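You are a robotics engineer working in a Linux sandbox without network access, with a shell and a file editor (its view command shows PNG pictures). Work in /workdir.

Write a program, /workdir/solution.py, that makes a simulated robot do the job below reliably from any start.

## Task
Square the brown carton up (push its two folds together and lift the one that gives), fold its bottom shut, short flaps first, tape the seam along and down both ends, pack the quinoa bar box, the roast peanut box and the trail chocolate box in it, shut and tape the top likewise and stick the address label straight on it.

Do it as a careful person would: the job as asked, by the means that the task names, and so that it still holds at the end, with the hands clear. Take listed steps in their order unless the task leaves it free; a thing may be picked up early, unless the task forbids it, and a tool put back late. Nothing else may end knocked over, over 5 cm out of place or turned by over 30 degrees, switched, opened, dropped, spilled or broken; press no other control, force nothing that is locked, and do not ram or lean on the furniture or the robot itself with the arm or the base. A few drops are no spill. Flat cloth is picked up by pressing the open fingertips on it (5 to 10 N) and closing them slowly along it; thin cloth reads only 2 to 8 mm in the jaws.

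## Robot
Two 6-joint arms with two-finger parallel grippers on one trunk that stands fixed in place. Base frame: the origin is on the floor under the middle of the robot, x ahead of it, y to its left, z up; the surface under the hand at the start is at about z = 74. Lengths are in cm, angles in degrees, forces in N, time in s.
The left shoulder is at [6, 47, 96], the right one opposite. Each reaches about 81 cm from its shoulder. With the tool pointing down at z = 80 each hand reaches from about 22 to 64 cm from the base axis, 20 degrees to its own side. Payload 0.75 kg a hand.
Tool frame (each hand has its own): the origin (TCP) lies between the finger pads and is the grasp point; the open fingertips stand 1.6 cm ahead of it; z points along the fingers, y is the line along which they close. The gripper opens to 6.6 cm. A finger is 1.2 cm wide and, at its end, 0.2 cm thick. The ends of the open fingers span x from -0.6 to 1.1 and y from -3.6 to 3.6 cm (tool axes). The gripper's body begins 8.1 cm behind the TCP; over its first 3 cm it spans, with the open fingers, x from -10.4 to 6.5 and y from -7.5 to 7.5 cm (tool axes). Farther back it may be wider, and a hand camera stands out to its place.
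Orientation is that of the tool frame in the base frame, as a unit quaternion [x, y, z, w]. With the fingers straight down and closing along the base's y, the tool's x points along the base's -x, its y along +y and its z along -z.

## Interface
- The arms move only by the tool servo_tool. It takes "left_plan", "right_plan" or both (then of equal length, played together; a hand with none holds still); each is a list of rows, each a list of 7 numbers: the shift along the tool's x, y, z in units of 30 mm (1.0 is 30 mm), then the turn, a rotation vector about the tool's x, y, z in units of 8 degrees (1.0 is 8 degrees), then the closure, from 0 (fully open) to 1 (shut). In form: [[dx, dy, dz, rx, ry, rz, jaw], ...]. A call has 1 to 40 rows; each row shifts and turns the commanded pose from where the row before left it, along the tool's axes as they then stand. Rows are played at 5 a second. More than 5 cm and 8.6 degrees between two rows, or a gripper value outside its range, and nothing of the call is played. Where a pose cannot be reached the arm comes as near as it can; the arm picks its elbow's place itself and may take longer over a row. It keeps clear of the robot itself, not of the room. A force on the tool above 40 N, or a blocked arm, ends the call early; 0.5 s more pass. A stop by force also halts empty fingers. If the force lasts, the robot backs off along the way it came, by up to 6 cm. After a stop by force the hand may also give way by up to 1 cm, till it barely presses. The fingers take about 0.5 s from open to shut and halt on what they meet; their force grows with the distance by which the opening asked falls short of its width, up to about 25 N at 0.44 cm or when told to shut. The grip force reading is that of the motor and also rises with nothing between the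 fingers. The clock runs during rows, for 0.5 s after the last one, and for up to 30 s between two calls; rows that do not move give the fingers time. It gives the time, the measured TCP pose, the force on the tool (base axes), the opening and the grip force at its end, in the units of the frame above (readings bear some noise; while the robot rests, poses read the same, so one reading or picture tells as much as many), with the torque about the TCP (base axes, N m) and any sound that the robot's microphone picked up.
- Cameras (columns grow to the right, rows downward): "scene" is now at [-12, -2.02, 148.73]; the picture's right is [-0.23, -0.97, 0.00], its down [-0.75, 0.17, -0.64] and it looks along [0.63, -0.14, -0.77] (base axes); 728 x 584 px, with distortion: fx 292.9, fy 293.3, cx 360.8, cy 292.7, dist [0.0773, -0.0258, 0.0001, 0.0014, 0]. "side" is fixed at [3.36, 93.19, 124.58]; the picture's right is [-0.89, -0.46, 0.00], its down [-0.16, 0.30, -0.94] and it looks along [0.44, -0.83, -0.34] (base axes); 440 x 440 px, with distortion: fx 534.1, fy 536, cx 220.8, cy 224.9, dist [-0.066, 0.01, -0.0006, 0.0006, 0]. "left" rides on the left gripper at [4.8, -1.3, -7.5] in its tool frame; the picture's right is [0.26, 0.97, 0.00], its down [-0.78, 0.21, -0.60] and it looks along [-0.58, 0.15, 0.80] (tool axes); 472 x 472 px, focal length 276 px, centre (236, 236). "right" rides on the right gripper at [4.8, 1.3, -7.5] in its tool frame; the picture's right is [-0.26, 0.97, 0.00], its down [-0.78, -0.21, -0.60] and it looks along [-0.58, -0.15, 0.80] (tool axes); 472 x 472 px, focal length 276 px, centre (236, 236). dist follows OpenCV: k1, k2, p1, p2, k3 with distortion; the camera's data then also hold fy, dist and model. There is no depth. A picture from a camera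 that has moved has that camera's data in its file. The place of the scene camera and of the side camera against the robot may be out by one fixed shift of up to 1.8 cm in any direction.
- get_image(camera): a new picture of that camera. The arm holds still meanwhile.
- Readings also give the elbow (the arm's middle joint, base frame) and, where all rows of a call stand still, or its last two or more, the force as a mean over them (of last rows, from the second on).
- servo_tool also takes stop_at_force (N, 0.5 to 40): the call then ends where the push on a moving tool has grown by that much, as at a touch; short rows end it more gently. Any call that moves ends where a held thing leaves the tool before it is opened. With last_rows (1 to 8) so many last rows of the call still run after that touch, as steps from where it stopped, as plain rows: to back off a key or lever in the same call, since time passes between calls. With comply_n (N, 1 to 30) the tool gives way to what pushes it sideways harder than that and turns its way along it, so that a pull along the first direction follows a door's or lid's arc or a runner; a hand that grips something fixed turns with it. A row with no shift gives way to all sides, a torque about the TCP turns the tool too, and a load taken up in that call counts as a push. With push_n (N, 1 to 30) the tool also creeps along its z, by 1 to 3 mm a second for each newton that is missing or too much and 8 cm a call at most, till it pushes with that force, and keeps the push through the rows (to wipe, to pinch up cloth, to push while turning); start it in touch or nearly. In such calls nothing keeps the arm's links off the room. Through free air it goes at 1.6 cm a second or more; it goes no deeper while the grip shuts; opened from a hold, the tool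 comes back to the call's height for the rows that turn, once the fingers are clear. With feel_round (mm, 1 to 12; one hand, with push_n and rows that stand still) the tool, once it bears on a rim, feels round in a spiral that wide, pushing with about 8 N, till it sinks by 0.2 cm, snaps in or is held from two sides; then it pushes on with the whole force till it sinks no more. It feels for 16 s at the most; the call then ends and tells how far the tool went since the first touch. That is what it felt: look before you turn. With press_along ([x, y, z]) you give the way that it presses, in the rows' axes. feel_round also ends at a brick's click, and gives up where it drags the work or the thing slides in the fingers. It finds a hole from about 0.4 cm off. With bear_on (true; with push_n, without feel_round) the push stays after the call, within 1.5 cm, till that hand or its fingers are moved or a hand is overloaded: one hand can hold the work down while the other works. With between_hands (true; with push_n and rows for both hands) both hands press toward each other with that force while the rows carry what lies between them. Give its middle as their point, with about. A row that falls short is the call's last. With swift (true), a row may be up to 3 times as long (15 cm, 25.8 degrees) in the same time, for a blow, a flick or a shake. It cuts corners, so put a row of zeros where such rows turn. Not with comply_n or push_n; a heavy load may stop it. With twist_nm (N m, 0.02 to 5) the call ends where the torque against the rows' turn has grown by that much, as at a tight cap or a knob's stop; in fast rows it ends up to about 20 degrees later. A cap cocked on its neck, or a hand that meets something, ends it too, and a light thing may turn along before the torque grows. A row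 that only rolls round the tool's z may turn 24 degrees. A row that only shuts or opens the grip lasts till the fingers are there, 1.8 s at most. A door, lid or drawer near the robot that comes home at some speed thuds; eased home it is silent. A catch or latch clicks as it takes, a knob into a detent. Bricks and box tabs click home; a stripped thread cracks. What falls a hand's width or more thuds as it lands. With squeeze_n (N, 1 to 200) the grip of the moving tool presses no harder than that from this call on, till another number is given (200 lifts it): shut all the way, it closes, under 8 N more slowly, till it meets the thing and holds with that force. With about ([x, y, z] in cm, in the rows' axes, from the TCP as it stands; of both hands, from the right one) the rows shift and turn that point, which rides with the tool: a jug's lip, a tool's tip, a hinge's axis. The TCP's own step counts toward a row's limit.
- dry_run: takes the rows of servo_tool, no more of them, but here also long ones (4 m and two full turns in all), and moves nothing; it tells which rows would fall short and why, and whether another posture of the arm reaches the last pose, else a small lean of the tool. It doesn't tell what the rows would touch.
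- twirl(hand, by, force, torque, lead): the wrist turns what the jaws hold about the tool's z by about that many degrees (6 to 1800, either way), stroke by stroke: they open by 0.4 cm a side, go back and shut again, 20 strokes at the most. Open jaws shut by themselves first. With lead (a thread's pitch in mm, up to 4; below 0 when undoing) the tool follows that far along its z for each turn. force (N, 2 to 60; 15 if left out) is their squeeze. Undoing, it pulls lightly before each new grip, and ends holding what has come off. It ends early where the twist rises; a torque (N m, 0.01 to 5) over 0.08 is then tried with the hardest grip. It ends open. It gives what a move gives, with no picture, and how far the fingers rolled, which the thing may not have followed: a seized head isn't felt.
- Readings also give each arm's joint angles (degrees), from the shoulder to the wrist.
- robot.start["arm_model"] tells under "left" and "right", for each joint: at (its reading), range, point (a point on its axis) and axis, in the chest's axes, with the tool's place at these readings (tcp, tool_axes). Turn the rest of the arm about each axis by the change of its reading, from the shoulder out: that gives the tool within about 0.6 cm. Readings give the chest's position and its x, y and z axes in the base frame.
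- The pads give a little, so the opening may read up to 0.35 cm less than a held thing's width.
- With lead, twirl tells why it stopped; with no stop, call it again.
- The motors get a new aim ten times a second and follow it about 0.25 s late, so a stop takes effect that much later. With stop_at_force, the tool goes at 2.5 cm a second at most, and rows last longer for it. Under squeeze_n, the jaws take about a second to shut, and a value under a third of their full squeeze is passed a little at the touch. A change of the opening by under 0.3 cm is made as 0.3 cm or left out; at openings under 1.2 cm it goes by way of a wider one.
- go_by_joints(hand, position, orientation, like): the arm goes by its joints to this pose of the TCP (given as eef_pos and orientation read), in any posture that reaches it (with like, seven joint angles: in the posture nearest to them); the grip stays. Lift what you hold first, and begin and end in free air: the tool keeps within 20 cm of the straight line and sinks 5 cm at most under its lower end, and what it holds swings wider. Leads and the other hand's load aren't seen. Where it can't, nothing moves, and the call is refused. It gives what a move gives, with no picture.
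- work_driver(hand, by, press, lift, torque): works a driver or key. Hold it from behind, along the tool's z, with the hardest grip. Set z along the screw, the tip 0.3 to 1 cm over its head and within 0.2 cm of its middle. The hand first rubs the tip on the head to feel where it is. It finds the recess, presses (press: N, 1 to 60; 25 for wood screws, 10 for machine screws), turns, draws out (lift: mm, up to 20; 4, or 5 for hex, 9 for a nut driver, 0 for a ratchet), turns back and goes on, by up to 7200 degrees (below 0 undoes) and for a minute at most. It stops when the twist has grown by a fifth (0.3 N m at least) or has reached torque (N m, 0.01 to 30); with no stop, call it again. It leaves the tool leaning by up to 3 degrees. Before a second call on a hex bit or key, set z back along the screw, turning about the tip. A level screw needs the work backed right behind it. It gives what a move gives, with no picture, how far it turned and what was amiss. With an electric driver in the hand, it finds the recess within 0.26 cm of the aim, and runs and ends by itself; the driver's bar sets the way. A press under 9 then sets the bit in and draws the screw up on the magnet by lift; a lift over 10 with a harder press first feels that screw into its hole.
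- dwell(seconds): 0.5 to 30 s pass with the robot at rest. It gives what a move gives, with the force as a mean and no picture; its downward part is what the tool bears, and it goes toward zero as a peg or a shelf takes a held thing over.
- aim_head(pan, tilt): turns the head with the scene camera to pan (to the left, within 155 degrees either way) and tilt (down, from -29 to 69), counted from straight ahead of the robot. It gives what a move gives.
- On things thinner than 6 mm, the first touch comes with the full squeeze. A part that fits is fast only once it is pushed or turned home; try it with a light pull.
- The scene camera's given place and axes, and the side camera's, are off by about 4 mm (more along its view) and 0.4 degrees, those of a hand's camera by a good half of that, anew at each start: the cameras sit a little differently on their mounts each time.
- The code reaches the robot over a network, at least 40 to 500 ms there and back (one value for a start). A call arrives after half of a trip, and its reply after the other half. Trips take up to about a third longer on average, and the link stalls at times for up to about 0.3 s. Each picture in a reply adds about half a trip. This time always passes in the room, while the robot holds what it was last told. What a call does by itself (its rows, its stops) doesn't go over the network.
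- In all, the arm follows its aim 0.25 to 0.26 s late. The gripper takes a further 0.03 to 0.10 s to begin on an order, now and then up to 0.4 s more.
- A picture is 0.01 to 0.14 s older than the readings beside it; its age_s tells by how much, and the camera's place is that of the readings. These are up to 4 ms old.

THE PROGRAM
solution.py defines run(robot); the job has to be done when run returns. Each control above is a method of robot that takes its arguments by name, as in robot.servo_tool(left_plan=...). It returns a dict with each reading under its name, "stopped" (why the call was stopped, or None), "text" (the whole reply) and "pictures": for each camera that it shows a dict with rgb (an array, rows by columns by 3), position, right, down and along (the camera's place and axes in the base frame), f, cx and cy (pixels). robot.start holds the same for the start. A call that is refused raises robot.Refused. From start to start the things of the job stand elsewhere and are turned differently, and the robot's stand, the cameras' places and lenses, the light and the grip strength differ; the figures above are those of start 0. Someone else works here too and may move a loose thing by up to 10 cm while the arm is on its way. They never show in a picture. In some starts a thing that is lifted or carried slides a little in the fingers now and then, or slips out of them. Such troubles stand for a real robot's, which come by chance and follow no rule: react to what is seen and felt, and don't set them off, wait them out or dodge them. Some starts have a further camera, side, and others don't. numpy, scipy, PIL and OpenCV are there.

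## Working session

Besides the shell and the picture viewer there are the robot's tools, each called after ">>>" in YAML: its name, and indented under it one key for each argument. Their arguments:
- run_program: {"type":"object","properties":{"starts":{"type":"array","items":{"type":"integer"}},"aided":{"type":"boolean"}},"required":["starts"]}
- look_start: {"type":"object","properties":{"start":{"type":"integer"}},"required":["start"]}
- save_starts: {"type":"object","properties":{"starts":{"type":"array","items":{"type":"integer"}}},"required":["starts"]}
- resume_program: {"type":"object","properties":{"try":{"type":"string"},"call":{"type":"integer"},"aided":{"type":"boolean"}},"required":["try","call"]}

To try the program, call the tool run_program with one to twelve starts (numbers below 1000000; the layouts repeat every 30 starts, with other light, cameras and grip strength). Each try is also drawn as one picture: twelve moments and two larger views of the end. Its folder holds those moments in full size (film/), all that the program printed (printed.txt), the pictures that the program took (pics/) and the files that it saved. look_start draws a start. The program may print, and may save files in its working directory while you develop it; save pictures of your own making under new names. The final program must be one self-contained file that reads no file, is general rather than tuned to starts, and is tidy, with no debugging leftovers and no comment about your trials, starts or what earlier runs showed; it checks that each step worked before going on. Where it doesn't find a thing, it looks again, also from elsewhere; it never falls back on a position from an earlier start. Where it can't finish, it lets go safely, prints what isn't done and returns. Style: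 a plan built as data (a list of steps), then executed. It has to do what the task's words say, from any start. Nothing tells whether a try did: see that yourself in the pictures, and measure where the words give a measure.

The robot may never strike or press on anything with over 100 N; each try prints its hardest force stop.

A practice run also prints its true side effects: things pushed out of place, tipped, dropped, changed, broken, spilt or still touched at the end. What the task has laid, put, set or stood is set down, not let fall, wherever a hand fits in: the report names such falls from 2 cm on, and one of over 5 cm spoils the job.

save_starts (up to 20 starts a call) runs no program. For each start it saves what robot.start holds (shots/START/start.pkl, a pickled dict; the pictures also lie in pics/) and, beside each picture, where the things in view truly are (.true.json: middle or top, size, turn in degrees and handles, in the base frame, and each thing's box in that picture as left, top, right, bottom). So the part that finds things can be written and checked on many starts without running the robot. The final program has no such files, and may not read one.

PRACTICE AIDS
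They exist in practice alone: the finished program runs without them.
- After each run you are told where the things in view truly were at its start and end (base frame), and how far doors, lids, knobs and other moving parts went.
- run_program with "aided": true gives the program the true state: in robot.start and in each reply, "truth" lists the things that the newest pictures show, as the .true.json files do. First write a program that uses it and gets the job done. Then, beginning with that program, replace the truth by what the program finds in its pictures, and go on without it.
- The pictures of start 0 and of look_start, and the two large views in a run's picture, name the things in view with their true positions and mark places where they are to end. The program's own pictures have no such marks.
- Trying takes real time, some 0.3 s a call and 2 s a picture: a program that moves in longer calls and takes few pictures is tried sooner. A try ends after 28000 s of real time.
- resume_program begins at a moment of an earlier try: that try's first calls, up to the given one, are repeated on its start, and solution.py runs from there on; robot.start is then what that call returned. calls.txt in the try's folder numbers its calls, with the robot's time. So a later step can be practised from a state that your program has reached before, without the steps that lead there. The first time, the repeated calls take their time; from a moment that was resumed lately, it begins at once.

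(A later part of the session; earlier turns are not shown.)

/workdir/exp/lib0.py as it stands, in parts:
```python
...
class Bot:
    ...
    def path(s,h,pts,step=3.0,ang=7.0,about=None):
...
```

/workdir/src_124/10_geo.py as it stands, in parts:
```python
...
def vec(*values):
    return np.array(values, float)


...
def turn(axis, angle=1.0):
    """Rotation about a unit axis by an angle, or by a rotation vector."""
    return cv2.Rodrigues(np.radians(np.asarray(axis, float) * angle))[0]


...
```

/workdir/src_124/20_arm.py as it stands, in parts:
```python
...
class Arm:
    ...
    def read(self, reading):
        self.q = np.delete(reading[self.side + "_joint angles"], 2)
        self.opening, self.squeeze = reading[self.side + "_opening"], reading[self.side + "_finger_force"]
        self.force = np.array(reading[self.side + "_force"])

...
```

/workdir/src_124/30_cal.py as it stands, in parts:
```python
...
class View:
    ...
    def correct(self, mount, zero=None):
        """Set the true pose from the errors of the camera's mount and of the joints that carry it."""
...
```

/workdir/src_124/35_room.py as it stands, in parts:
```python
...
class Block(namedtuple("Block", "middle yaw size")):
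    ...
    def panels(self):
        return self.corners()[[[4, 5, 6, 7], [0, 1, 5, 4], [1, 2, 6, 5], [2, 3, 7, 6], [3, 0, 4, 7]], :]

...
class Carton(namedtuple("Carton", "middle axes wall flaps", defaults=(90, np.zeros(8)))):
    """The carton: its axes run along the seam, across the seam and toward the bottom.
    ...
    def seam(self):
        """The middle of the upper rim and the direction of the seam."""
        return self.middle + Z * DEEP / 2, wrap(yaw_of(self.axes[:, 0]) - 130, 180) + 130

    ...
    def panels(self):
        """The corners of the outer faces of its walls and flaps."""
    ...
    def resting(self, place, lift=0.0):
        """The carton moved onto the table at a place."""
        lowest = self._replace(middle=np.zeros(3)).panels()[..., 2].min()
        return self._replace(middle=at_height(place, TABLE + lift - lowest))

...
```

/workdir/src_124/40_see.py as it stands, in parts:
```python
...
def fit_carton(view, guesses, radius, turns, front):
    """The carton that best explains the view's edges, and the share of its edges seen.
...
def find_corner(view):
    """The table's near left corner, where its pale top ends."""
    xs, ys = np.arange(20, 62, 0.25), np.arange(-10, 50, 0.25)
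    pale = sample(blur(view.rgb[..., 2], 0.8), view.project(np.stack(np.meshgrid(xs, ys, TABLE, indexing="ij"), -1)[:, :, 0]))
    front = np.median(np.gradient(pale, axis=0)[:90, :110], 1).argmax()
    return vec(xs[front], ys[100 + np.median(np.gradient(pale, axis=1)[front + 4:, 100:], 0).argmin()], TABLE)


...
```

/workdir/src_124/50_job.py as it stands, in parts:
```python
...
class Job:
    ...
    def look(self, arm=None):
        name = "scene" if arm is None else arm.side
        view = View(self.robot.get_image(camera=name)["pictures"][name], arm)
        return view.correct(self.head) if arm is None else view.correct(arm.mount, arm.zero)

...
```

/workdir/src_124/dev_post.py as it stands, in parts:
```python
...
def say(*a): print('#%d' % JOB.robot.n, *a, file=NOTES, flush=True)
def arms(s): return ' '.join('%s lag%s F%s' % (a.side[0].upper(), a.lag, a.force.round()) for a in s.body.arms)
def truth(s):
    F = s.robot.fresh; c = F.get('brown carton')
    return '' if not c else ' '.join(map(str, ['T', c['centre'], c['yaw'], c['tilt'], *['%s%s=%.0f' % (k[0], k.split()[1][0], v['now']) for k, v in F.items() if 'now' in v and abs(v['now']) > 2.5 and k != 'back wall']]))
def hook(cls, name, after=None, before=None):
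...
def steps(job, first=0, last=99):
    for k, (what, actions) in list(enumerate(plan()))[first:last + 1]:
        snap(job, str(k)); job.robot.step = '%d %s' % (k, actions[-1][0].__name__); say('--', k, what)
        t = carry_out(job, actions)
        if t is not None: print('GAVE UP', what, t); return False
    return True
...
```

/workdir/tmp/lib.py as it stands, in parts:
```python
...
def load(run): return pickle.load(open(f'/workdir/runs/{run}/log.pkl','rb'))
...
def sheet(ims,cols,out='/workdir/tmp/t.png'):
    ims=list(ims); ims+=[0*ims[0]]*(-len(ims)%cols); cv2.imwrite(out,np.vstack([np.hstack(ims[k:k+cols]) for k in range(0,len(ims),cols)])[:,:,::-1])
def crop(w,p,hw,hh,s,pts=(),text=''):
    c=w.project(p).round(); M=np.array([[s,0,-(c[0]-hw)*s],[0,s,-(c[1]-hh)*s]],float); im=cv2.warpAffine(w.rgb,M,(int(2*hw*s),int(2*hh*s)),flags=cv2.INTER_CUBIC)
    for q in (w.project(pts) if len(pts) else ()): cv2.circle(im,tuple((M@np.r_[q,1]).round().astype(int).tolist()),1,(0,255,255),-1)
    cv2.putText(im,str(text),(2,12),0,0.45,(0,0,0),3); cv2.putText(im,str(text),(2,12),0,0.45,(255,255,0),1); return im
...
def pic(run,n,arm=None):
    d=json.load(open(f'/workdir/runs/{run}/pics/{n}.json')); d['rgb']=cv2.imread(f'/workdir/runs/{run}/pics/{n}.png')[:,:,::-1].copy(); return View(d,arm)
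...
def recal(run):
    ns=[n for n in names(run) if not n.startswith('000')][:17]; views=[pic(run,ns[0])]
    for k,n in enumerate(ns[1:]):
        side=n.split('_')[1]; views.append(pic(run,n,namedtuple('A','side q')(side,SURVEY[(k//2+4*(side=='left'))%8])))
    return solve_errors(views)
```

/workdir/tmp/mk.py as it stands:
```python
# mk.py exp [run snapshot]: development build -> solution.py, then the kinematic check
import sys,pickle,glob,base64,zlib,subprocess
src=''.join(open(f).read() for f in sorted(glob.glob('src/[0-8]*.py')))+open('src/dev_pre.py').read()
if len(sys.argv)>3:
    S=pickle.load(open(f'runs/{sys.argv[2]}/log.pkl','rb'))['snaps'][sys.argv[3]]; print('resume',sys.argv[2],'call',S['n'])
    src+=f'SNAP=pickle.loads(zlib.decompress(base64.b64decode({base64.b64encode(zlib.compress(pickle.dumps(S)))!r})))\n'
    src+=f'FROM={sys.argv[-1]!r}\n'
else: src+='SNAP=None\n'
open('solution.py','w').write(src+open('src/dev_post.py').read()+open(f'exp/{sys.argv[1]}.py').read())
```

```bash
cd /workdir && cat src/20_arm.py src/30_cal.py; sed -n '/^def fit_carton/,/^def fit_gun/p' src/40_see.py; grep -n "^def " src/40_see.py
```

```text
# A waypoint: tool centre, tool axes, opening (None keeps each as it is) and the force to bear with.
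Pose = namedtuple("Pose", "p axes gap push", defaults=(None, None, None, np.zeros(3)))


def tip_pose(tip, axes, gap=None, push=np.zeros(3)):
    return Pose(tip - axes[:, 2] * TIP, axes, gap, push)


class Arm:
    """One arm in true coordinates; zero errors, friction and sag are allowed for in what it is told."""

    def __init__(self, side, reading):
        self.side = side
        self.zero = np.zeros(6)         # true minus read joint angles
        self.mount = np.zeros(6)        # shift and turn of the hand camera on its mount
        self.drift = np.zeros(6)        # direction in which each joint last moved
        self.lever = Z * TIP            # where a push acts, in the tool's axes
        self.read(reading)
        self.gap = OPEN if self.opening > OPEN - 0.4 else 0.0
        self.settle()

    def read(self, reading):
        self.q = np.delete(reading[self.side + "_joint angles"], 2)
        self.opening, self.squeeze = reading[self.side + "_opening"], reading[self.side + "_finger_force"]
        self.force = np.array(reading[self.side + "_force"])

    @property
    def pose(self):
        return Pose(*forward(self.side, self.q + self.zero), self.gap)

    @property
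    def tip(self):
        return self.pose.p + self.pose.axes[:, 2] * TIP

    @property
    def lag(self):
        """How far the point where the tool bears is held back from its goal."""
        return self.goal.p - self.pose.p + (self.goal.axes - self.pose.axes) @ self.lever

    def aim_for(self, q):
        return forward(self.side, q + FRICTION * self.drift - sag(q))

    def settle(self):
        """Take the present pose as the goal; true while nothing but a carried load acts on the tool."""
        self.goal, self.aim, self.strain = self.pose, self.aim_for(self.q), np.zeros(6)

    def joints_for(self, pose):
        """Joint angles of a pose, wound up so far that the soft joints bear its push."""
        q = inverse(self.side, pose.p, pose.axes)
        spindles, places = linkage(q)[2:]
        point, push = MIRROR[self.side] @ (pose.p + pose.axes @ self.lever), MIRROR[self.side] @ pose.push
        return q + self.strain + GIVE * (np.cross(point - places, push) * spindles).sum(1)

    def stiffen(self, normal=None):
        """Wind the joints up by what they lag, against a force that was not foreseen; not along a given normal."""
        q = inverse(self.side, *self.goal[:2])
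        if normal is None:
            self.strain = np.clip(self.strain + 0.8 * (q - self.q - self.zero) * (STRAIN > 0), -STRAIN, STRAIN)
        else:
            short = inverse(self.side, self.goal.p + self.lag - normal * (self.lag @ normal), self.goal.axes) - q
            self.strain = np.clip(self.strain + 0.7 * short, -STRAIN[0], STRAIN[0])

    def row(self, pose):
        q = self.joints_for(pose)
        self.drift = np.clip(self.drift + (q - self.joints_for(self.goal)) / 0.15, -1, 1)
        (p0, axes0), (p1, axes1) = self.aim, self.aim_for(q - self.zero)
        self.goal, self.aim, self.gap = pose, (p1, axes1), pose.gap
        return [*map(float, axes0.T @ (p1 - p0) / 3), *map(float, turn_of(axes0.T @ axes1) / 8), 1 - pose.gap / OPEN]

    def through(self, *stops):
        """Waypoints that take the joints evenly from one set of angles to the next."""
        stops = [inverse(self.side, *self.pose[:2]), *stops]
        return [Pose(*forward(self.side, q)) for a, b in zip(stops, stops[1:])
                for q in np.linspace(a, b, int(abs(b - a).max() / 6) + 2)[1:]]

    def leg(self, start, end):
        """Waypoints between two poses: on a straight line if the joints can follow it, else joint by joint."""
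        q0, q1 = inverse(self.side, *start[:2]), inverse(self.side, *end[:2])
        count = int(max(abs(q1 - q0).max() / 12, np.linalg.norm(end.p - start.p) / 6)) + 2
        shares, spin = np.linspace(0, 1, count + 1), turn_of(start.axes.T @ end.axes)
        curved = [Pose(*forward(self.side, q0 + (q1 - q0) * t), end.gap) for t in shares]
        straight = [Pose(start.p + (end.p - start.p) * t, start.axes @ turn(spin, t) if np.linalg.norm(spin) < 20 else pose.axes, end.gap)
                    for t, pose in zip(shares, curved)]
        joints = np.array([inverse(self.side, *pose[:2]) for pose in straight])
        fits = reach(self.side, straight) > min(reach(self.side, [start, end]) - 1, 0) and abs(np.diff(joints, axis=0)).max() < 30
        return (straight if fits else curved)[1:-1] + [end]


class Body:
    """Moves one or both arms through waypoints."""

    def __init__(self, robot):
        self.robot, self.sounds, self.stirred = robot, "", True
        self.left, self.right = self.arms = Arm("left", robot.start), Arm("right", robot.start)

    def move(self, paths, step=3.0, swing=6.0, free=True, alarms=2, **options):
        """Play {arm: waypoints} in step with each other.  Give free=False for a move that begins in contact.

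        The move goes on after so many false alarms of force from a nearly straight arm.
        """
        for arm in paths:
            if free:
                arm.settle()
        tracks = {arm: [arm.goal] for arm in paths}
        for k in range(max(map(len, paths.values()))):
            legs = {}
            for arm, path in paths.items():
                a, b = tracks[arm][-1], path[min(k, len(path) - 1)]
                b = Pose(*(old if new is None else new for old, new in zip(a, b)))
                legs[arm] = a, b, turn_of(a.axes.T @ b.axes)
            count = int(max(max(np.linalg.norm(b.p - a.p) / step, np.linalg.norm(w) / swing,
                                np.linalg.norm(b.push - a.push) / 3) for a, b, w in legs.values()) + 0.95) or 1
            for arm, (a, b, w) in legs.items():
                tracks[arm] += [Pose(a.p + (b.p - a.p) * t, a.axes @ turn(w, t), b.gap, a.push + (b.push - a.push) * t)
                                for t in np.arange(1, count + 1) / count]
        for arm, track in tracks.items():
            if reach(arm.side, track) < min(reach(arm.side, [arm.pose, arm.goal]) - 1, -2.5):
                raise Trouble(f"the {arm.side} arm cannot reach that far")
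        for k in range(1, len(next(iter(tracks.values()))), 40):
            plans = {arm.side + "_plan": [arm.row(pose) for pose in track[k:k + 40]] for arm, track in tracks.items()}
            elbows = {arm: arm.q[2] for arm in paths}
            stopped = self.note(self.robot.servo_tool(**plans, **options))["stopped"]
            if stopped:
                rest = {arm: [arm.goal] for arm in self.arms}
                for arm in self.arms:
                    arm.settle()
                alarm = re.search(r"row (\d+) \((\w+) hand\): the force", stopped)
                if not (alarm and alarms and any(arm.side == alarm[2] and min(elbows[arm], arm.q[2]) < STRAIGHT for arm in paths)):
                    raise Trouble("the move was stopped: " + stopped)
                rest.update({arm: track[k + int(alarm[1]) - 1:] or track[-1:] for arm, track in tracks.items()})
                return self.move(rest, min(step, 1.0), swing, alarms=alarms - 1, **options)

    def insist(self, paths, normal=None, **options):
        """Play waypoints one by one, each time making up for the lag so far."""
        for stage in zip(*paths.values()):
            self.move({arm: [pose] for arm, pose in zip(paths, stage)}, free=False, **options)
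            for arm in paths:
                arm.stiffen(normal)

    def relax(self):
        for arm in self.arms:
            arm.strain = np.zeros(6)

    def go(self, arm, *path, **options):
        self.move({arm: path}, **options)

    def fly(self, goals):
        """Take {arm: pose} through free air."""
        self.move({arm: arm.leg(arm.pose, pose) for arm, pose in goals.items()})

    def wait(self, seconds):
        self.note(self.robot.dwell(seconds=seconds))

    def note(self, reply):
        for arm in self.arms:
            arm.read(reply)
        self.sounds, self.stirred = self.sounds + str(reply.get("heard") or ""), True
        return reply


# ---------------------------------------------------------------- cameras

class View:
    """A picture with its camera's pose."""

    def __init__(self, picture, arm=None):
        self.rgb, self.arm, self.q = picture["rgb"], arm, None if arm is None else arm.q
        self.matrix = np.array([[picture["f"], 0, picture["cx"] - 0.5],
                                [0, picture.get("fy", picture["f"]), picture["cy"] - 0.5], [0, 0, 1]])
        self.dist = np.array(picture.get("dist", [0] * 5), float)
        axes = np.column_stack([picture[k] for k in ("right", "down", "along")])
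        self.given = np.array(picture["position"], float), Rotation.from_matrix(axes).as_matrix()
        self.origin, self.axes = self.given

    def correct(self, mount, zero=None):
        """Set the true pose from the errors of the camera's mount and of the joints that carry it."""
        origin, axes = self.given
        origin, axes = origin + axes @ mount[:3], axes @ turn(mount[3:])
        if self.arm is not None:
            (p0, axes0), (p1, axes1) = forward(self.arm.side, self.q), forward(self.arm.side, self.q + zero)
            origin, axes = p1 + axes1 @ axes0.T @ (origin - p0), axes1 @ axes0.T @ axes
        self.origin, self.axes = origin, axes
        return self

    def project(self, points):
        local = (np.asarray(points, float) - self.origin) @ self.axes
        x, y = np.moveaxis(local[..., :2] / np.maximum(local[..., 2:], 0.3), -1, 0).clip(-2.0, 2.0)
        k1, k2, p1, p2, _ = self.dist
        r = np.minimum(x * x + y * y, 2.6)
        gain = 1 + k1 * r + k2 * r * r
        bent = np.stack([x * gain + 2 * p1 * x * y + p2 * (r + 2 * x * x),
                         y * gain + 2 * p2 * x * y + p1 * (r + 2 * y * y)], -1)
        return bent * np.diag(self.matrix)[:2] + self.matrix[:2, 2]

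    def holds(self, points):
        pixels = self.project(points)
        return (pixels > 2).all(-1) & (pixels < np.subtract(self.rgb.shape[1::-1], 3)).all(-1)

    def sights(self, pixels):
        """Unit rays through pixels, in the camera's axes."""
        flat = cv2.undistortPoints(np.asarray(pixels, float).reshape(-1, 1, 2), self.matrix, self.dist)[:, 0]
        return unit(np.c_[flat, np.ones(len(flat))])

    def on_plane(self, pixels, z):
        rays = self.sights(pixels) @ self.axes.T
        return self.origin + rays * (z - self.origin[2]) / rays[:, 2:]


def match_views(views):
    """Pairs of rays from two views that see the same spot: view numbers and rays in camera axes."""
    sift, matcher, found, pairs = cv2.SIFT_create(2000, contrastThreshold=0.015), cv2.BFMatcher(), [], []
    for view in views:
        spots, looks = sift.detectAndCompute(cv2.cvtColor(view.rgb, cv2.COLOR_RGB2GRAY), None)
        found.append((view.sights([np.subtract(spot.pt, 0.25) for spot in spots]), looks))
    for i, j in zip(*np.triu_indices(len(views), 1)):
        best = matcher.knnMatch(found[i][1], found[j][1], k=2)
        good = np.array([(m.queryIdx, m.trainIdx) for m, n in best if m.distance < 0.75 * n.distance], int)
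        if len(good) < 12:
            continue
        a, b = found[i][0][good[:, 0]], found[j][0][good[:, 1]]
        plane = unit(np.cross(views[j].origin - views[i].origin, a @ views[i].axes.T))
        keep = (abs((plane * (b @ views[j].axes.T)).sum(1)) < 0.16) & (np.linalg.norm(a - b, axis=1) > 0.02)
        a, b = a[keep], b[keep]
        if len(a) < 12:
            continue
        keep = cv2.findEssentialMat(a[:, :2] / a[:, 2:], b[:, :2] / b[:, 2:], np.eye(3), cv2.RANSAC, 0.999, 0.004)[1]
        if keep is not None and keep.sum() >= 10:
            keep = np.flatnonzero(keep)
            keep = keep[::len(keep) // 100 + 1]
            pairs.append(np.c_[np.tile([i, j], (len(keep), 1)), a[keep], b[keep]])
    if not pairs:
        raise Trouble("the cameras see nothing in common")
    pairs = np.vstack(pairs)
    return pairs[:, 0].astype(int), pairs[:, 1].astype(int), pairs[:, 2:5], pairs[:, 5:]


def solve_errors(views):
    """Joint zeros and camera mounts that make all views agree: rows for left, right and the scene camera."""
    first, second, a, b = match_views(views)
    joints, mount = [0.6, 0.6, 0.6, 2.0, 2.0, 2.0], [0.2, 0.2, 0.35, 0.2, 0.2, 0.2]
    spread = np.array([mount + joints, mount + joints, [1.2, 1.2, 1.2, 0.4, 0.4, 0.4] + [1e-6] * 6])

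    def misses(x):
        errors = x.reshape(3, 12) * spread
        for view in views:
            row = errors[2 if view.arm is None else int(view.arm.side == "right")]
            view.correct(row[:6], row[6:])
        origins, axes = np.array([v.origin for v in views]), np.array([v.axes for v in views])
        base = unit(origins[second] - origins[first])
        u, v = np.einsum("kij,kj->ki", axes[first], a), np.einsum("kij,kj->ki", axes[second], b)
        nu, nv = np.cross(base, u), np.cross(base, v)
        return 280 * (nu * v).sum(1) / np.sqrt((nu * nu).sum(1) + (nv * nv).sum(1) + 1e-4)

    x = np.zeros(36)
    for scale in (20, 6, 2, 0.8, 0.5):
        weight = 0.6 / (1 + (misses(x) / scale) ** 2)
        x = least_squares(lambda y: np.r_[misses(y) * weight, y], x, max_nfev=4).x
    return x.reshape(3, 12) * spread, int((abs(misses(x)) < 0.7).sum()), len(a)

def fit_carton(view, guesses, radius, turns, front):
    """The carton that best explains the view's edges, and the share of its edges seen.

    It is sought round some guesses, on a table whose front edge is given.
    """
    field = edge_field(view.rgb)
    coarse, fine = 2.5 * (blur(field, 2) - blur(field, 7)), 1.4 * (blur(field, 0.8) - blur(field, 5))
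    shifts = np.array([(x, y, 0) for x, y in product(np.arange(-radius, radius + 1), repeat=2) if np.hypot(x, y) <= radius])

    def doubt(way):
        return np.interp(np.linalg.norm(way, axis=-1), [2.5, 6], [0, 24])

    leads = []
    for guess, angle in product(guesses, turns):
        guess = guess._replace(axes=turn(Z, angle) @ guess.axes).resting(guess.middle)
        points, harmonics = visible_edges(view, guess.panels())
        scores = (sample(coarse, view.project(points + shifts[:, None])) * harmonics).sum((1, 2)) - doubt(shifts)
        scores[abs(guess.middle[0] + shifts[:, 0] - front - 15) > 15] = 0
        leads.append((scores.max() - 0.3 * np.hypot(*harmonics.T[:2]).sum(), guess.resting(guess.middle + shifts[scores.argmax()])))

    def refine(lead):
        def carton(x):
            lean = wrap(yaw_of(lead.axes[2]) + 90 - x[3], 180) * lead.on_end
            return Carton(None, turn(Z, x[2]) @ lead.axes @ turn(Z, lean), x[3], x[4:]).resting(x)

        def score(x, scale=fine):
            surprise = abs(x[3] - lead.wall) * (not lead.lying) + np.interp(abs(x[4:] - lead.flaps), [0, 20, 45], [0, 2.5, 20]).sum()
            return edge_score(view, scale, carton(x).panels(), 0.2) - surprise - 1e3 * (x[3] < 1)

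        loose, sideways = (lead.flaps < 90) & lead.upper, (lead.flaps < 90) & lead.on_end
        steps = np.r_[0.4, 0.4, 2, 2, 6 * sideways]
        x = climb(partial(score, scale=coarse), np.r_[lead.middle[:2], 0, lead.wall, lead.flaps], steps, 0)[1]
        for _ in range(2):
            x = climb(score, x, steps / 2, 1)[1]
            x = max((x + angle * np.r_[lead.axes[:2, 0] * pivot * sin(1), 0, 1, np.zeros(8)]
                     for pivot in (-WIDE / 2, WIDE / 2) for angle in range(-14, 15)), key=score)
            for k in 4 + np.flatnonzero(loose):
                x = max((np.r_[x[:k], angle, x[k + 1:]] for angle in (x[k], *range(-72, 91, 3))), key=score)
        best, x = climb(score, x, np.r_[steps[:4] / 2, 2 * (loose | sideways)], 2)
        return best, carton(x)

    fits = [refine(lead) for _, lead in sorted(leads, key=lambda lead: -lead[0])[:max(3, radius // 4)]]
    best, found = max(fits, key=lambda fit: fit[0] - doubt([fit[1].middle - guess.middle for guess in guesses]).min())
    return found, 0.2 / (1 - best / edge_score(view, fine, found.panels(), 0))


def colours(rgb):
    """Hue, saturation and brightness."""
    return cv2.split(cv2.cvtColor(blur(rgb, 0.5) / 255, cv2.COLOR_RGB2HSV))


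def tinted(rgb, tint):
    """How surely each pixel has a tint, given as hue, spread of the hue and least saturation."""
    hue, saturation, brightness = colours(rgb)
    return ramp(tint[1] - abs(wrap(hue - tint[0])), 5) * ramp(saturation - tint[2], 0.1) * ramp(saturation * brightness - 0.11, 0.04)


def patches(view, mask, height, count=4):
    """Where the largest patches of a mask lie, if they are at a given height."""
    _, _, stats, centres = cv2.connectedComponentsWithStats(mask.astype(np.uint8))
    largest = [k for k in 1 + np.argsort(-stats[1:, 4])[:count] if stats[k, 4] > 25]
    return [view.on_plane(centres[k], height)[0] for k in largest]


def within(view, block):
    """Mask of the pixels that look into a block."""
    mask = np.zeros(view.rgb.shape[:2], np.uint8)
    return cv2.fillConvexPoly(mask, cv2.convexHull(view.project(block.corners()).astype(np.int32)), 1) > 0


def cover(view, sums, points):
    """The integral of an image over the outline of a convex body, in square cm; sums is the image summed along its rows."""
    a = cv2.convexHull(view.project(points).astype(np.float32))[:, 0]
    b, top, height = np.roll(a, -1, 0), a[:, 1].min(), np.ptp(a[:, 1])
    rows = top + height * (np.arange(40) + 0.5) / 40
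    shares = (rows[:, None] - a[:, 1]) / (b[:, 1] - a[:, 1] + 1e-9)
    columns, crossed = (a[:, 0] + shares * (b - a)[:, 0] - 0.5).clip(0, sums.shape[1] - 1), abs(shares - 0.5) <= 0.5
    left, right = np.where(crossed, columns, np.inf).min(1), np.where(crossed, columns, 0).max(1)
    pixel = (points.mean(0) - view.origin) @ view.axes[:, 2] / view.matrix[0, 0]
    return (sample(sums, np.c_[right, rows]) - sample(sums, np.c_[left, rows])).mean() * height * pixel ** 2


def best_fit(score, guesses, step=0.8):
    """The best block that can be had by sliding and turning one of the guesses, with its score."""
    def refine(guess):
        def moved(x):
            return guess._replace(middle=guess.middle + guess.axes @ at_height(x, 0), yaw=guess.yaw + x[2])

        best, x = climb(lambda x: score(moved(x)), np.zeros(3), step * vec(1, 1, 8), 4)
        return best, moved(x)

    return max(map(refine, sorted(guesses, key=score)[-8:]), key=lambda fit: fit[0], default=(0.0, None))


def find_corner(view):
    """The table's near left corner, where its pale top ends."""
    xs, ys = np.arange(20, 62, 0.25), np.arange(-10, 50, 0.25)
    pale = sample(blur(view.rgb[..., 2], 0.8), view.project(np.stack(np.meshgrid(xs, ys, TABLE, indexing="ij"), -1)[:, :, 0]))
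    front = np.median(np.gradient(pale, axis=0)[:90, :110], 1).argmax()
    return vec(xs[front], ys[100 + np.median(np.gradient(pale, axis=1)[front + 4:, 100:], 0).argmin()], TABLE)


def edge_length(view, spot):
    """Gives a function that tells how many cm of some panels' edges are seen, for things about as far away as a spot."""
    pixel, field = np.linalg.norm(spot - view.origin) / view.matrix[0, 0], edge_field(view.rgb)
    sigma = max(0.2 / pixel, 1)
    field = blur(field, sigma) - blur(field, 6 * sigma)
    return lambda panels: pixel * edge_score(view, field, panels, 0.1 / sigma)


def fit_box(view, name, region):
    """A small box, found by its colour within a region of the picture; None if it is not there."""
    size, tint = BOXES[name]
    colour, (_, saturation, brightness) = tinted(view.rgb, tint) * region, colours(view.rgb)
    glare = ramp(0.2 - saturation, 0.08) * ramp(brightness - 0.6, 0.1) * region
    spots = patches(view, colour > 0.5, TABLE + 2)
    if not spots:
        return None
    sums, edges = np.cumsum(np.maximum(2 * colour, 1.3 * glare) - 1, 1), edge_length(view, spots[0])

    def lying(sides):
        guesses = [Block(at_height(spot + ahead * unit(spot - view.origin), TABLE + sides[2] / 2), yaw, sides)
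                   for spot, ahead, yaw in product(spots, (0, 3, 6), range(0, 180, 20))]
        return best_fit(lambda box: cover(view, sums, box.corners()) + 2 * edges(box.panels()) - 5 * (sides[2] > size[2]), guesses)

    best, box = max((lying(size[way]) for way in ([0, 1, 2], [0, 2, 1], [1, 2, 0])), key=lambda fit: fit[0])
    return box if best > 25 and cover(view, np.cumsum(colour, 1), box.corners()) > 4 else None


def fit_label(view, around):
    """The label on its grey feeder, sought round a spot, or None: all along its outline it is lighter than what lies outside, and no bluer."""
    light, outline = np.log(blur(view.rgb, 0.6) + 20), np.vstack(np.linspace(SQUARE, np.roll(SQUARE, 1, 0), 9)[1:-1])
    spots = around + np.array([(x, y, 0) for x, y in product(np.arange(-17, 17, 0.7), repeat=2)])

    def lead(yaw):
        inner, outer = (sample(light, view.project(spots[:, None] + outline * (LABEL[:2] / 2 + out) @ turn(Z, yaw).T[:2])).T for out in (-0.7, 0.8))
        red, green, blue = inner - outer
        shares = (ramp(green - 0.04, 0.05) * ramp(0.1 + red - blue, 0.1) * ramp(inner[2] - 4.9, 0.2)).mean(0)
        return shares.max(), Block(spots[shares.argmax()], yaw, LABEL)

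    share, label = max(map(lead, range(-60, 61, 6)), key=lambda fit: fit[0])
    edges = edge_length(view, label.middle)
    length, label = best_fit(lambda label: edges(label.panels()[:1]), [label], 0.4)
    return label if share + length / 50 > 0.95 else None


def fit_gun(view, region, side=1):
5:def sample(image, pixels):
12:def blur(image, sigma):
16:def ramp(value, width):
20:def climb(score, x, steps, halvings=3):
36:def edge_field(rgb):
47:def visible_edges(view, panels):
68:def edge_score(view, field, panels, doubt):
73:def fit_carton(view, guesses, radius, turns, front):
119:def colours(rgb):
124:def tinted(rgb, tint):
130:def patches(view, mask, height, count=4):
137:def within(view, block):
143:def cover(view, sums, points):
155:def best_fit(score, guesses, step=0.8):
167:def find_corner(view):
175:def edge_length(view, spot):
183:def fit_box(view, name, region):
202:def fit_label(view, around):
219:def fit_gun(view, region, side=1):
239:def fit_held_gun(view, middle, axes):
265:def taped(view, spots, across):
272:def paler(view, patch, other):
```

```bash
cd /workdir && cat > tmp/q.py <<'E'
exec(open('/workdir/tmp/lib.py').read())
from multiprocessing import Pool
def f(run):
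    E,ag,n=recal(run); return run,E,ag,n
if __name__=='__main__':
    runs=sorted(os.path.basename(r) for r in glob.glob('/workdir/runs/124_*'))
    R=Pool(6).map(f,runs)
    for run,E,ag,n in R: print(run,ag,n,'L',E[0,6:],'R',E[1,6:],'H',E[2,:6])
    pickle.dump(R,open('/workdir/tmp/cal124.pkl','wb'))
E
nproc; time python3 tmp/q.py; cat exp/diag.py exp/plain.py; sed -n '/^class Carton/,/^def /p' src/35_room.py
```

```text
2
124_start900 4123 4601 L [-0.4 -0.1 -0.2  2.3 -2.1 -2.1] R [-0.  -0.1  0.  -0.7 -1.1  0.5] H [0.3 0.6 0.1 0.  0.  0.2]
124_start901 3542 3980 L [-0.   0.1 -0.3  0.   2.  -2.2] R [-0.9  0.3 -0.6  3.4  1.2  1.3] H [ 0.3  1.1 -0.1  0.5  0.2 -0.1]
124_start903 2852 3208 L [ 0.  -0.1 -0.1  1.6 -2.1 -3.3] R [-0.9 -0.  -0.   0.9  0.7  0.7] H [-0.2  1.1 -0.5 -0.2  0.2  0.7]
124_start905 3582 4250 L [-0.5 -0.5  0.6  4.3 -4.5  3.4] R [-0.2  0.4 -0.4 -1.9  0.4  3.2] H [-0.3 -0.2  0.9 -0.4  0.7  0.5]
124_start907 3677 4154 L [-0.9 -0.1  0.1  1.7  0.8 -1.9] R [ 1.4 -0.2  0.3 -3.3 -0.9  0.1] H [-0.1  0.5  1.3  0.3 -0.1  0.1]
124_start909 3831 4340 L [ 0.8  0.1 -0.1 -2.2  0.   2.5] R [ 0.4 -0.   0.3 -1.8  0.6  0.6] H [ 0.1  0.1  0.7 -0.  -0.1  0.2]
124_start911 4927 5381 L [-0.8 -0.4 -0.1  3.4 -2.3 -4.3] R [-0.6 -0.3 -0.2  0.5 -0.3 -1.6] H [0.8 0.5 0.2 0.4 0.7 0.5]
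124_start913 2741 3280 L [ 0.2 -0.4 -0.3  2.  -1.6 -0.3] R [-1.4 -0.4  0.   1.9  1.5 -1.3] H [0.4 0.4 0.8 0.6 0.6 1. ]
124_start915 4234 4745 L [-0.7 -0.   0.3  0.1  1.1 -5.5] R [-0.2 -0.2  0.1  2.4 -1.7  2.8] H [ 1.1  0.4  0.1  0.2 -0.3 -0.5]
124_start916 4319 4915 L [ 1.7  0.3 -0.1 -5.  -1.4  1. ] R [ 0.4  0.3 -0.4 -2.3  0.4 -4. ] H [ 0.2 -0.7  0.6 -0.2  0.   0.1]
124_start918 4245 5041 L [ 0.3 -0.1  0.5 -4.2  2.2 -1.8] R [ 1.6  0.3 -0.3 -2.7 -1.2 -3.5] H [-0.9  0.3 -0.7  0.4 -0.5 -0.3]
124_start920 4274 4717 L [-0.5  0.2  0.3 -1.   0.1 -0.4] R [ 0.8  0.1 -0.1  0.3 -3.  -1.9] H [-0.1  1.   0.5 -0.3 -0.  -0.5]
PICS = 1
def dev(job):
    steps(job, int(FROM) if SNAP else 0)
PICS = 0
def dev(job):
    steps(job, int(FROM) if SNAP else 0)
class Carton(namedtuple("Carton", "middle axes wall flaps", defaults=(90, np.zeros(8)))):
    """The carton: its axes run along the seam, across the seam and toward the bottom.

    wall is the angle between its walls, 90 when square.  flaps are the angles by which the flaps are folded in:
    two long and two short ones at the bottom, then the same at the top.
    """

    @property
    def lying(self):
        return abs(self.axes[2, 1]) > 0.7

    @property
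    def on_end(self):
        return abs(self.axes[2, 0]) > 0.7

    @property
    def upper(self):
        """Which of the flaps are uppermost."""
        return np.repeat([self.axes[2, 2] > 0.7, self.axes[2, 2] < -0.7], 4)

    @property
    def seam(self):
        """The middle of the upper rim and the direction of the seam."""
        return self.middle + Z * DEEP / 2, wrap(yaw_of(self.axes[:, 0]) - 130, 180) + 130

    def block(self):
        yaw = yaw_of(self.axes[:, int(self.on_end)])
        corners = self.panels().reshape(-1, 3) @ turn(Z, yaw)
        return Block(turn(Z, yaw) @ (corners.min(0) + corners.max(0)) / 2, yaw, np.ptp(corners, axis=0))

    def holds(self, pose):
        return Pose(self.middle + self.axes @ pose.p, self.axes @ pose.axes, pose.gap, self.axes @ pose.push)

    def panels(self):
        """The corners of the outer faces of its walls and flaps."""
        long, short = X * LONG / 2, heading(self.wall) * WIDE / 2
        halves, middles = np.array([long, -long, short, -short] * 2), np.array([-short, short, long, -long] * 2)
        out, up = unit(np.cross(halves, Z)), np.repeat([Z, -Z], 4, 0)
        angles = np.reshape(self.flaps, (8, 1))
        along, normals = up * cos(angles) - out * sin(angles), out * cos(angles) + up * sin(angles)
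        centres = np.r_[middles[:4] + out[:4] * CARD, middles + up * DEEP / 2 + along * FLAP / 2 + normals * CARD]
        spans = np.stack([np.r_[halves[:4] + 0.2 * unit(halves[:4]), halves - 0.1 * unit(halves)],
                          np.r_[up[:4] * DEEP / 2, along * FLAP / 2]], 1)
        return self.middle + (centres[:, None] + SQUARE @ spans) @ self.axes.T

    def resting(self, place, lift=0.0):
        """The carton moved onto the table at a place."""
        lowest = self._replace(middle=np.zeros(3)).panels()[..., 2].min()
        return self._replace(middle=at_height(place, TABLE + lift - lowest))

    def way_to(self, place, axes):
        """Stations from here to another place and turn, clear of the table."""
        spin = turn_of(axes @ self.axes.T)
        way = [self._replace(axes=turn(spin, t) @ self.axes).resting(self.middle + (place - self.middle) * t, 1.5)
               for t in np.linspace(0, 1, 9)]
        return [self, *way, way[-1].resting(place)]
real	1m22.917s
user	2m27.584s
sys	0m0.776s
```

```bash
cd /workdir && cat > tmp/q2.py <<'E'
exec(open('/workdir/tmp/lib.py').read())
R={r[0]:r[1] for r in pickle.load(open('/workdir/tmp/cal124.pkl','rb'))}
run='124_start913'; E=R[run]
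V=lambda n: pic(run,n+'_scene').correct(E[2,:6])
corner=find_corner(V('037')); print(corner)
ims=[]
for n,fl in (('184',(0,0)),('200',(0,54)),('200',(54,0)),('209',(0,54)),('209',(54,0)),('225',(54,54)),('233',(54,54)),('298',(54,54))):
    v=V(n); g=Carton(None,turn(Z,91),88,np.r_[-10,-10,fl,0,0,0,0.]).resting(vec(44,-8.5,0))
    c,s=fit_carton(v,[g],12,range(-24,25,4),corner[0]); print(n,fl,c.middle,c.seam[1],c.wall,c.flaps[:4],s)
    P=c.panels(); pts=np.vstack([np.linspace(P[:,k],P[:,(k+1)%4],8).reshape(-1,3) for k in range(4)])
    ims.append(crop(v,c.middle,70,80,3,pts,n))
sheet(ims,4)
E
python3 tmp/q2.py; cat src/dev_post.py | head -42; cat exp/two.py
```

```text
[32.8 25.2 74. ]
184 (0, 0) [44.5 -8.6 86.5] 90.0 88.0 [-11.  -10.5   0.   -2. ] 0.5519752271496836
200 (0, 54) [46.9 -5.6 86.5] 111.5 74.25 [ -5.  -10.    3.   48.5] 0.5135939368561364
200 (54, 0) [46.8 -5.6 86.5] 111.99999999999999 74.0 [-4.5 -9.  78.  -6. ] 0.4923698302261887
209 (0, 54) [44.  -9.  86.5] 90.75 74.5 [-13. -11.   2.   6.] 0.5729859406467476
209 (54, 0) [44.  -9.  86.5] 90.75 74.5 [-13.5 -11.    2.    6. ] 0.5717180878891205
225 (54, 54) [ 40.7 -11.7  86.5] 116.00000000000001 67.5 [ -7.5 -11.   66.   61. ] 0.5773356824027274
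233 (54, 54) [44.5 -7.4 86.5] 90.75 76.5 [-14.5 -10.    1.   37. ] 0.5882013330578637
298 (54, 54) [44.1 -8.  86.5] 91.0 82.25 [-13.5 -13.   41.   36. ] 0.6349353473030711

_look = Job.look
def look(s, arm=None, tag=''):
    v = _look(s, arm); r = s.robot; name = '%03d%s%s.png' % (r.n, 's' if arm is None else arm.side[0], tag)
    cv2.imwrite(name, v.rgb[:, :, ::-1])
    r.views.append(dict(name=name, step=r.step, origin=v.origin, axes=v.axes, matrix=v.matrix, dist=v.dist, truth=r.fresh, side=arm and arm.side, lever=s.right.lever,
                        q={a.side: a.q + a.zero for a in s.body.arms}, gap={a.side: a.opening for a in s.body.arms}, world=plain(s.__dict__)))
    return v
Job.look = look
def plain(d):
    f = lambda v: (type(v).__name__, *map(f, v)) if hasattr(v, '_fields') else {k: f(x) for k, x in v.items()} if isinstance(v, dict) else [f(x) for x in v] if isinstance(v, list) else v.copy() if isinstance(v, np.ndarray) else v
    return {k: f(v) for k, v in d.items() if k not in ('robot', 'body', 'left', 'right', 'put_back')}
def unplain(d):
    f = lambda v: globals()[v[0]](*map(f, v[1:])) if isinstance(v, tuple) and v and isinstance(v[0], str) and v[0][0].isupper() else {k: f(x) for k, x in v.items()} if isinstance(v, dict) else [f(x) for x in v] if isinstance(v, list) else v
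    return {k: f(v) for k, v in d.items()}
def snap(s, name):
    r = s.robot; r.snaps[name] = dict(n=r.n, job=plain(s.__dict__), arms=[plain(a.__dict__) for a in s.body.arms], T=dict(r.T), reading=r.log[-1]['r'] if r.log else SNAP and SNAP['reading'])
NOTES = open('notes.txt', 'w')
def say(*a): print('#%d' % JOB.robot.n, *a, file=NOTES, flush=True)
def arms(s): return ' '.join('%s lag%s F%s' % (a.side[0].upper(), a.lag, a.force.round()) for a in s.body.arms)
def truth(s):
    F = s.robot.fresh; c = F.get('brown carton')
    return '' if not c else ' '.join(map(str, ['T', c['centre'], c['yaw'], c['tilt'], *['%s%s=%.0f' % (k[0], k.split()[1][0], v['now']) for k, v in F.items() if 'now' in v and abs(v['now']) > 2.5 and k != 'back wall']]))
def hook(cls, name, after=None, before=None):
    old = globals()[name] if cls is None else getattr(cls, name)
    def new(*a, **k):
        if before: before(*a, **k)
        r = old(*a, **k)
        if after: after(r, *a)
        return r
    new.__name__ = name
    globals().__setitem__(name, new) if cls is None else setattr(cls, name, new)
def roller(job):
    rim, yaw = job.carton.seam; a = job.right; P = a.pose; o = 'roller %s' % ((P.p + P.axes @ a.lever - rim - Z * CARD) @ turn(Z, yaw)); g = job.robot.fresh.get('red tape gun')
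    if g:
        m = vec(*g['centre']); d = m - g['handles'][0]; w = unit(np.cross(d, -P.axes[:, 1])); u = turn(w, -10.55) @ unit(d)
        o += ' true %s' % ((m + 14.15 * u - 5.05 * np.cross(w, u) - rim - Z * CARD) @ turn(Z, yaw))
    return o
HEARD = [0]
def rolled(_, run, *spots):
    if PICS > 1: JOB.look(None, 'roll')
    S = [e['r'].get('heard') for e in JOB.robot.log]; say('  ', tuple(round(float(x), 1) for x in spots[-1]), run.trim or '', roller(JOB), run.arm.force.round(), run.arm.opening, ' '.join(x for x in S[HEARD[0]:] if x)); HEARD[0] = len(S)
PICS = 0
def dev(job):
    steps(job, int(FROM), int(FROM) + 1)
```

View /workdir/tmp/t.png

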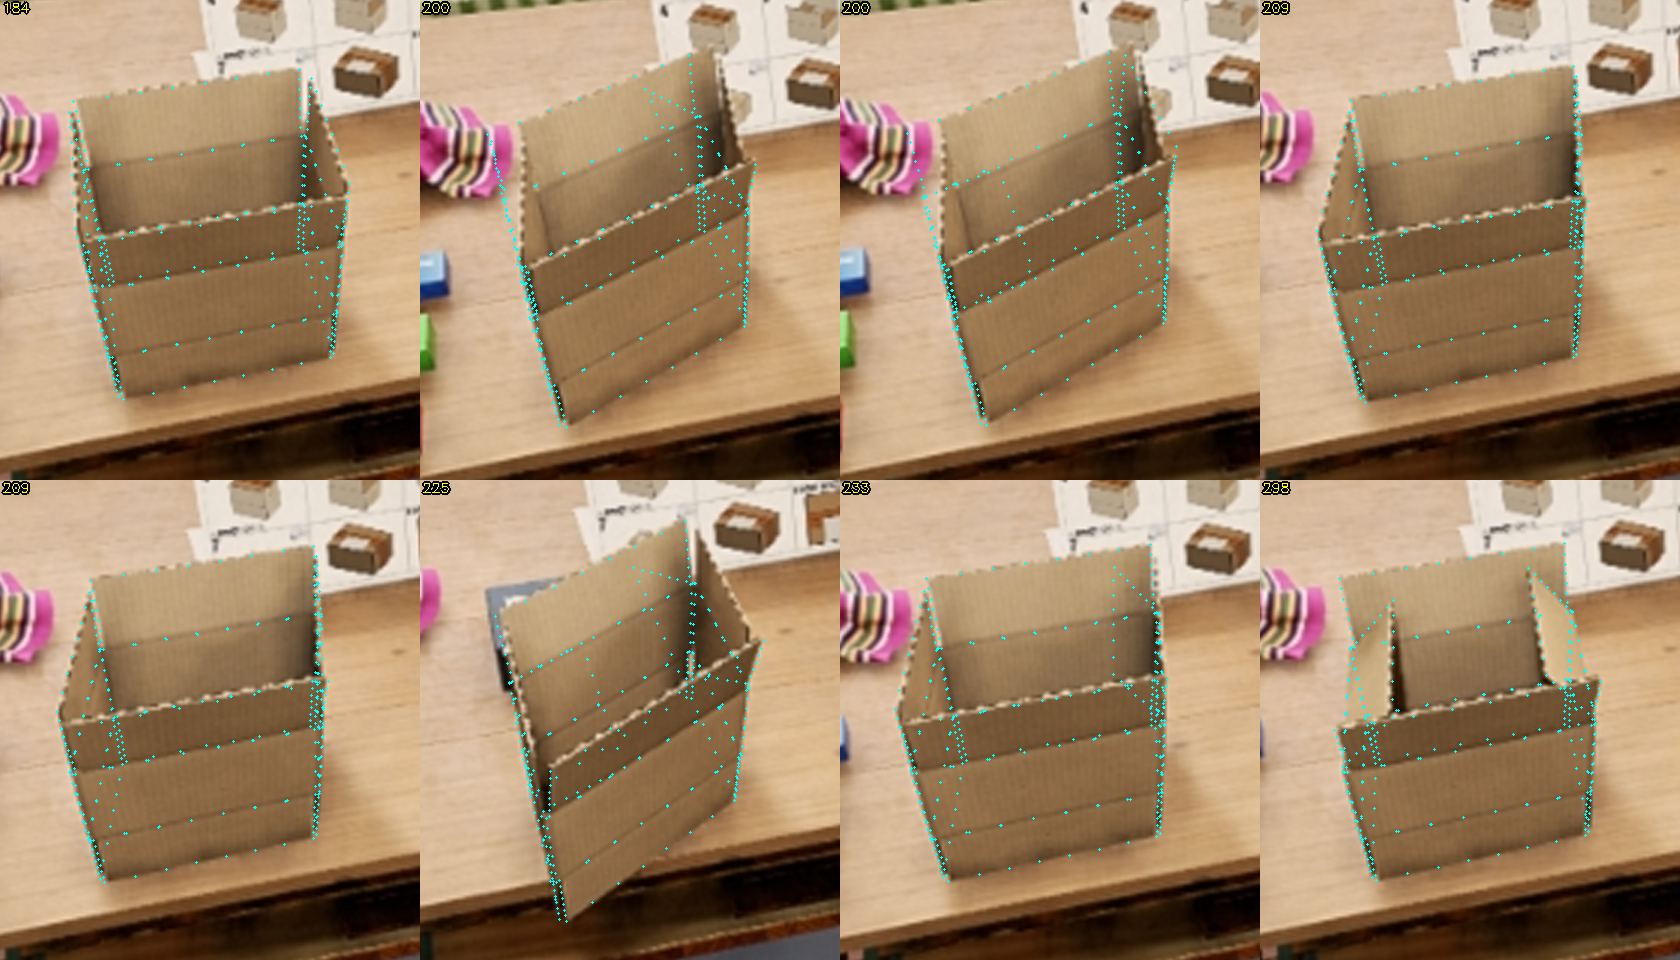

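```bash
cd /workdir && cat > exp/fold.py <<'E'
PICS = 1
def _ins(r, *a):
    if JOB.robot.step.split()[0] in ('8', '9'):
        JOB.look(None, 'press'); say('   press', arms(JOB), truth(JOB))
hook(Body, 'insist', _ins)
def dev(job):
    steps(job, int(FROM) if SNAP else 0, 10)
E
python3 tmp/mk.py fold
```

```text
(no output)
```

>>> run_program:
  starts: [913]
  aided: true

```text
start 913: the program ran to its end; ended at 626 s after 238 calls; force stops 0; side effects: none; picture: runs/125_start913/film.png
truly, at the start (base frame, cm): quinoa bar box middle [42.0, -6.9, 75.9], turned -5.0 degrees; brown carton inside top [47.3, -31.1, 81.8], turned -115.0 degrees; roast peanut box middle [40.8, 2.9, 76.0], turned 5.0 degrees; trail chocolate box middle [52.7, -3.8, 75.5], turned -94.0 degrees; address label middle [60.9, -5.0, 81.5], turned -89.0 degrees; brown carton front bottom flap middle [43.3, -29.2, 74.2], turned to 0.0 degrees (shut 90.0, open 0.0); brown carton left bottom flap middle [45.2, -26.2, 74.8], turned to 0.0 degrees (shut 90.0, open 0.0); brown carton back bottom flap middle [36.9, -42.8, 75.1], turned to 0.0 degrees (shut 90.0, open 0.0); brown carton left wall middle [52.8, -29.8, 74.8], turned to 2.0 degrees (shut 90.0, open 0.0); brown carton back wall middle [45.0, -46.6, 75.1], turned to 178.0 degrees (shut 90.0, open 0.0); brown carton left top flap middle [60.5, -33.5, 74.8], turned to 0.0 degrees (shut 90.0, open 0.0); brown carton front top flap middle [59.4, -36.8, 74.2], turned to 0.0 degrees (shut 90.0, open 0.0); brown carton back top flap middle [53.0, -50.4, 75.1], turned to 0.0 degrees (shut 90.0, open 0.0)
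truly, at the end (base frame, cm): brown carton middle [51.7, -7.9, 86.6], turned 92.0 degrees; quinoa bar box middle [46.9, 20.8, 75.9], turned -90.0 degrees; brown carton inside top [44.0, -8.2, 91.1], turned 92.0 degrees; roast peanut box middle [37.3, 21.2, 76.0], turned -89.0 degrees; trail chocolate box middle [56.3, 20.1, 75.5], turned -89.0 degrees; address label middle [60.9, -5.0, 81.5], turned -89.0 degrees
truly, parts that move: brown carton front bottom flap turns from 90 (shut) to 0 (open) degrees: 0 at the start, -21.1 to 0.2 on the way, -9.4 at the end; brown carton left bottom flap turns from 90 (shut) to 0 (open) degrees: 0 at the start, 0 to 151.7 on the way, 92.1 at the end; brown carton back bottom flap turns from 90 (shut) to 0 (open) degrees: 0 at the start, -20.8 to 0.3 on the way, -9.3 at the end; brown carton left wall turns from 90 (shut) to 0 (open) degrees: 2 at the start, 2 to 135 on the way, 89.2 at the end; brown carton back wall turns from 90 (shut) to 0 (open) degrees: 178 at the start, 45 to 178 on the way, 90.8 at the end; brown carton left top flap turns from 90 (shut) to 0 (open) degrees: 0 at the start, 0 to 0 on the way, 0 at the end; brown carton front top flap turns from 90 (shut) to 0 (open) degrees: 0 at the start, -2.1 to 1.4 on the way, -0.4 at the end; brown carton back top flap turns from 90 (shut) to 0 (open) degrees: 0 at the start, 0 to 3.6 on the way, 3.6 at the end
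end at call 238 10 set_short
```

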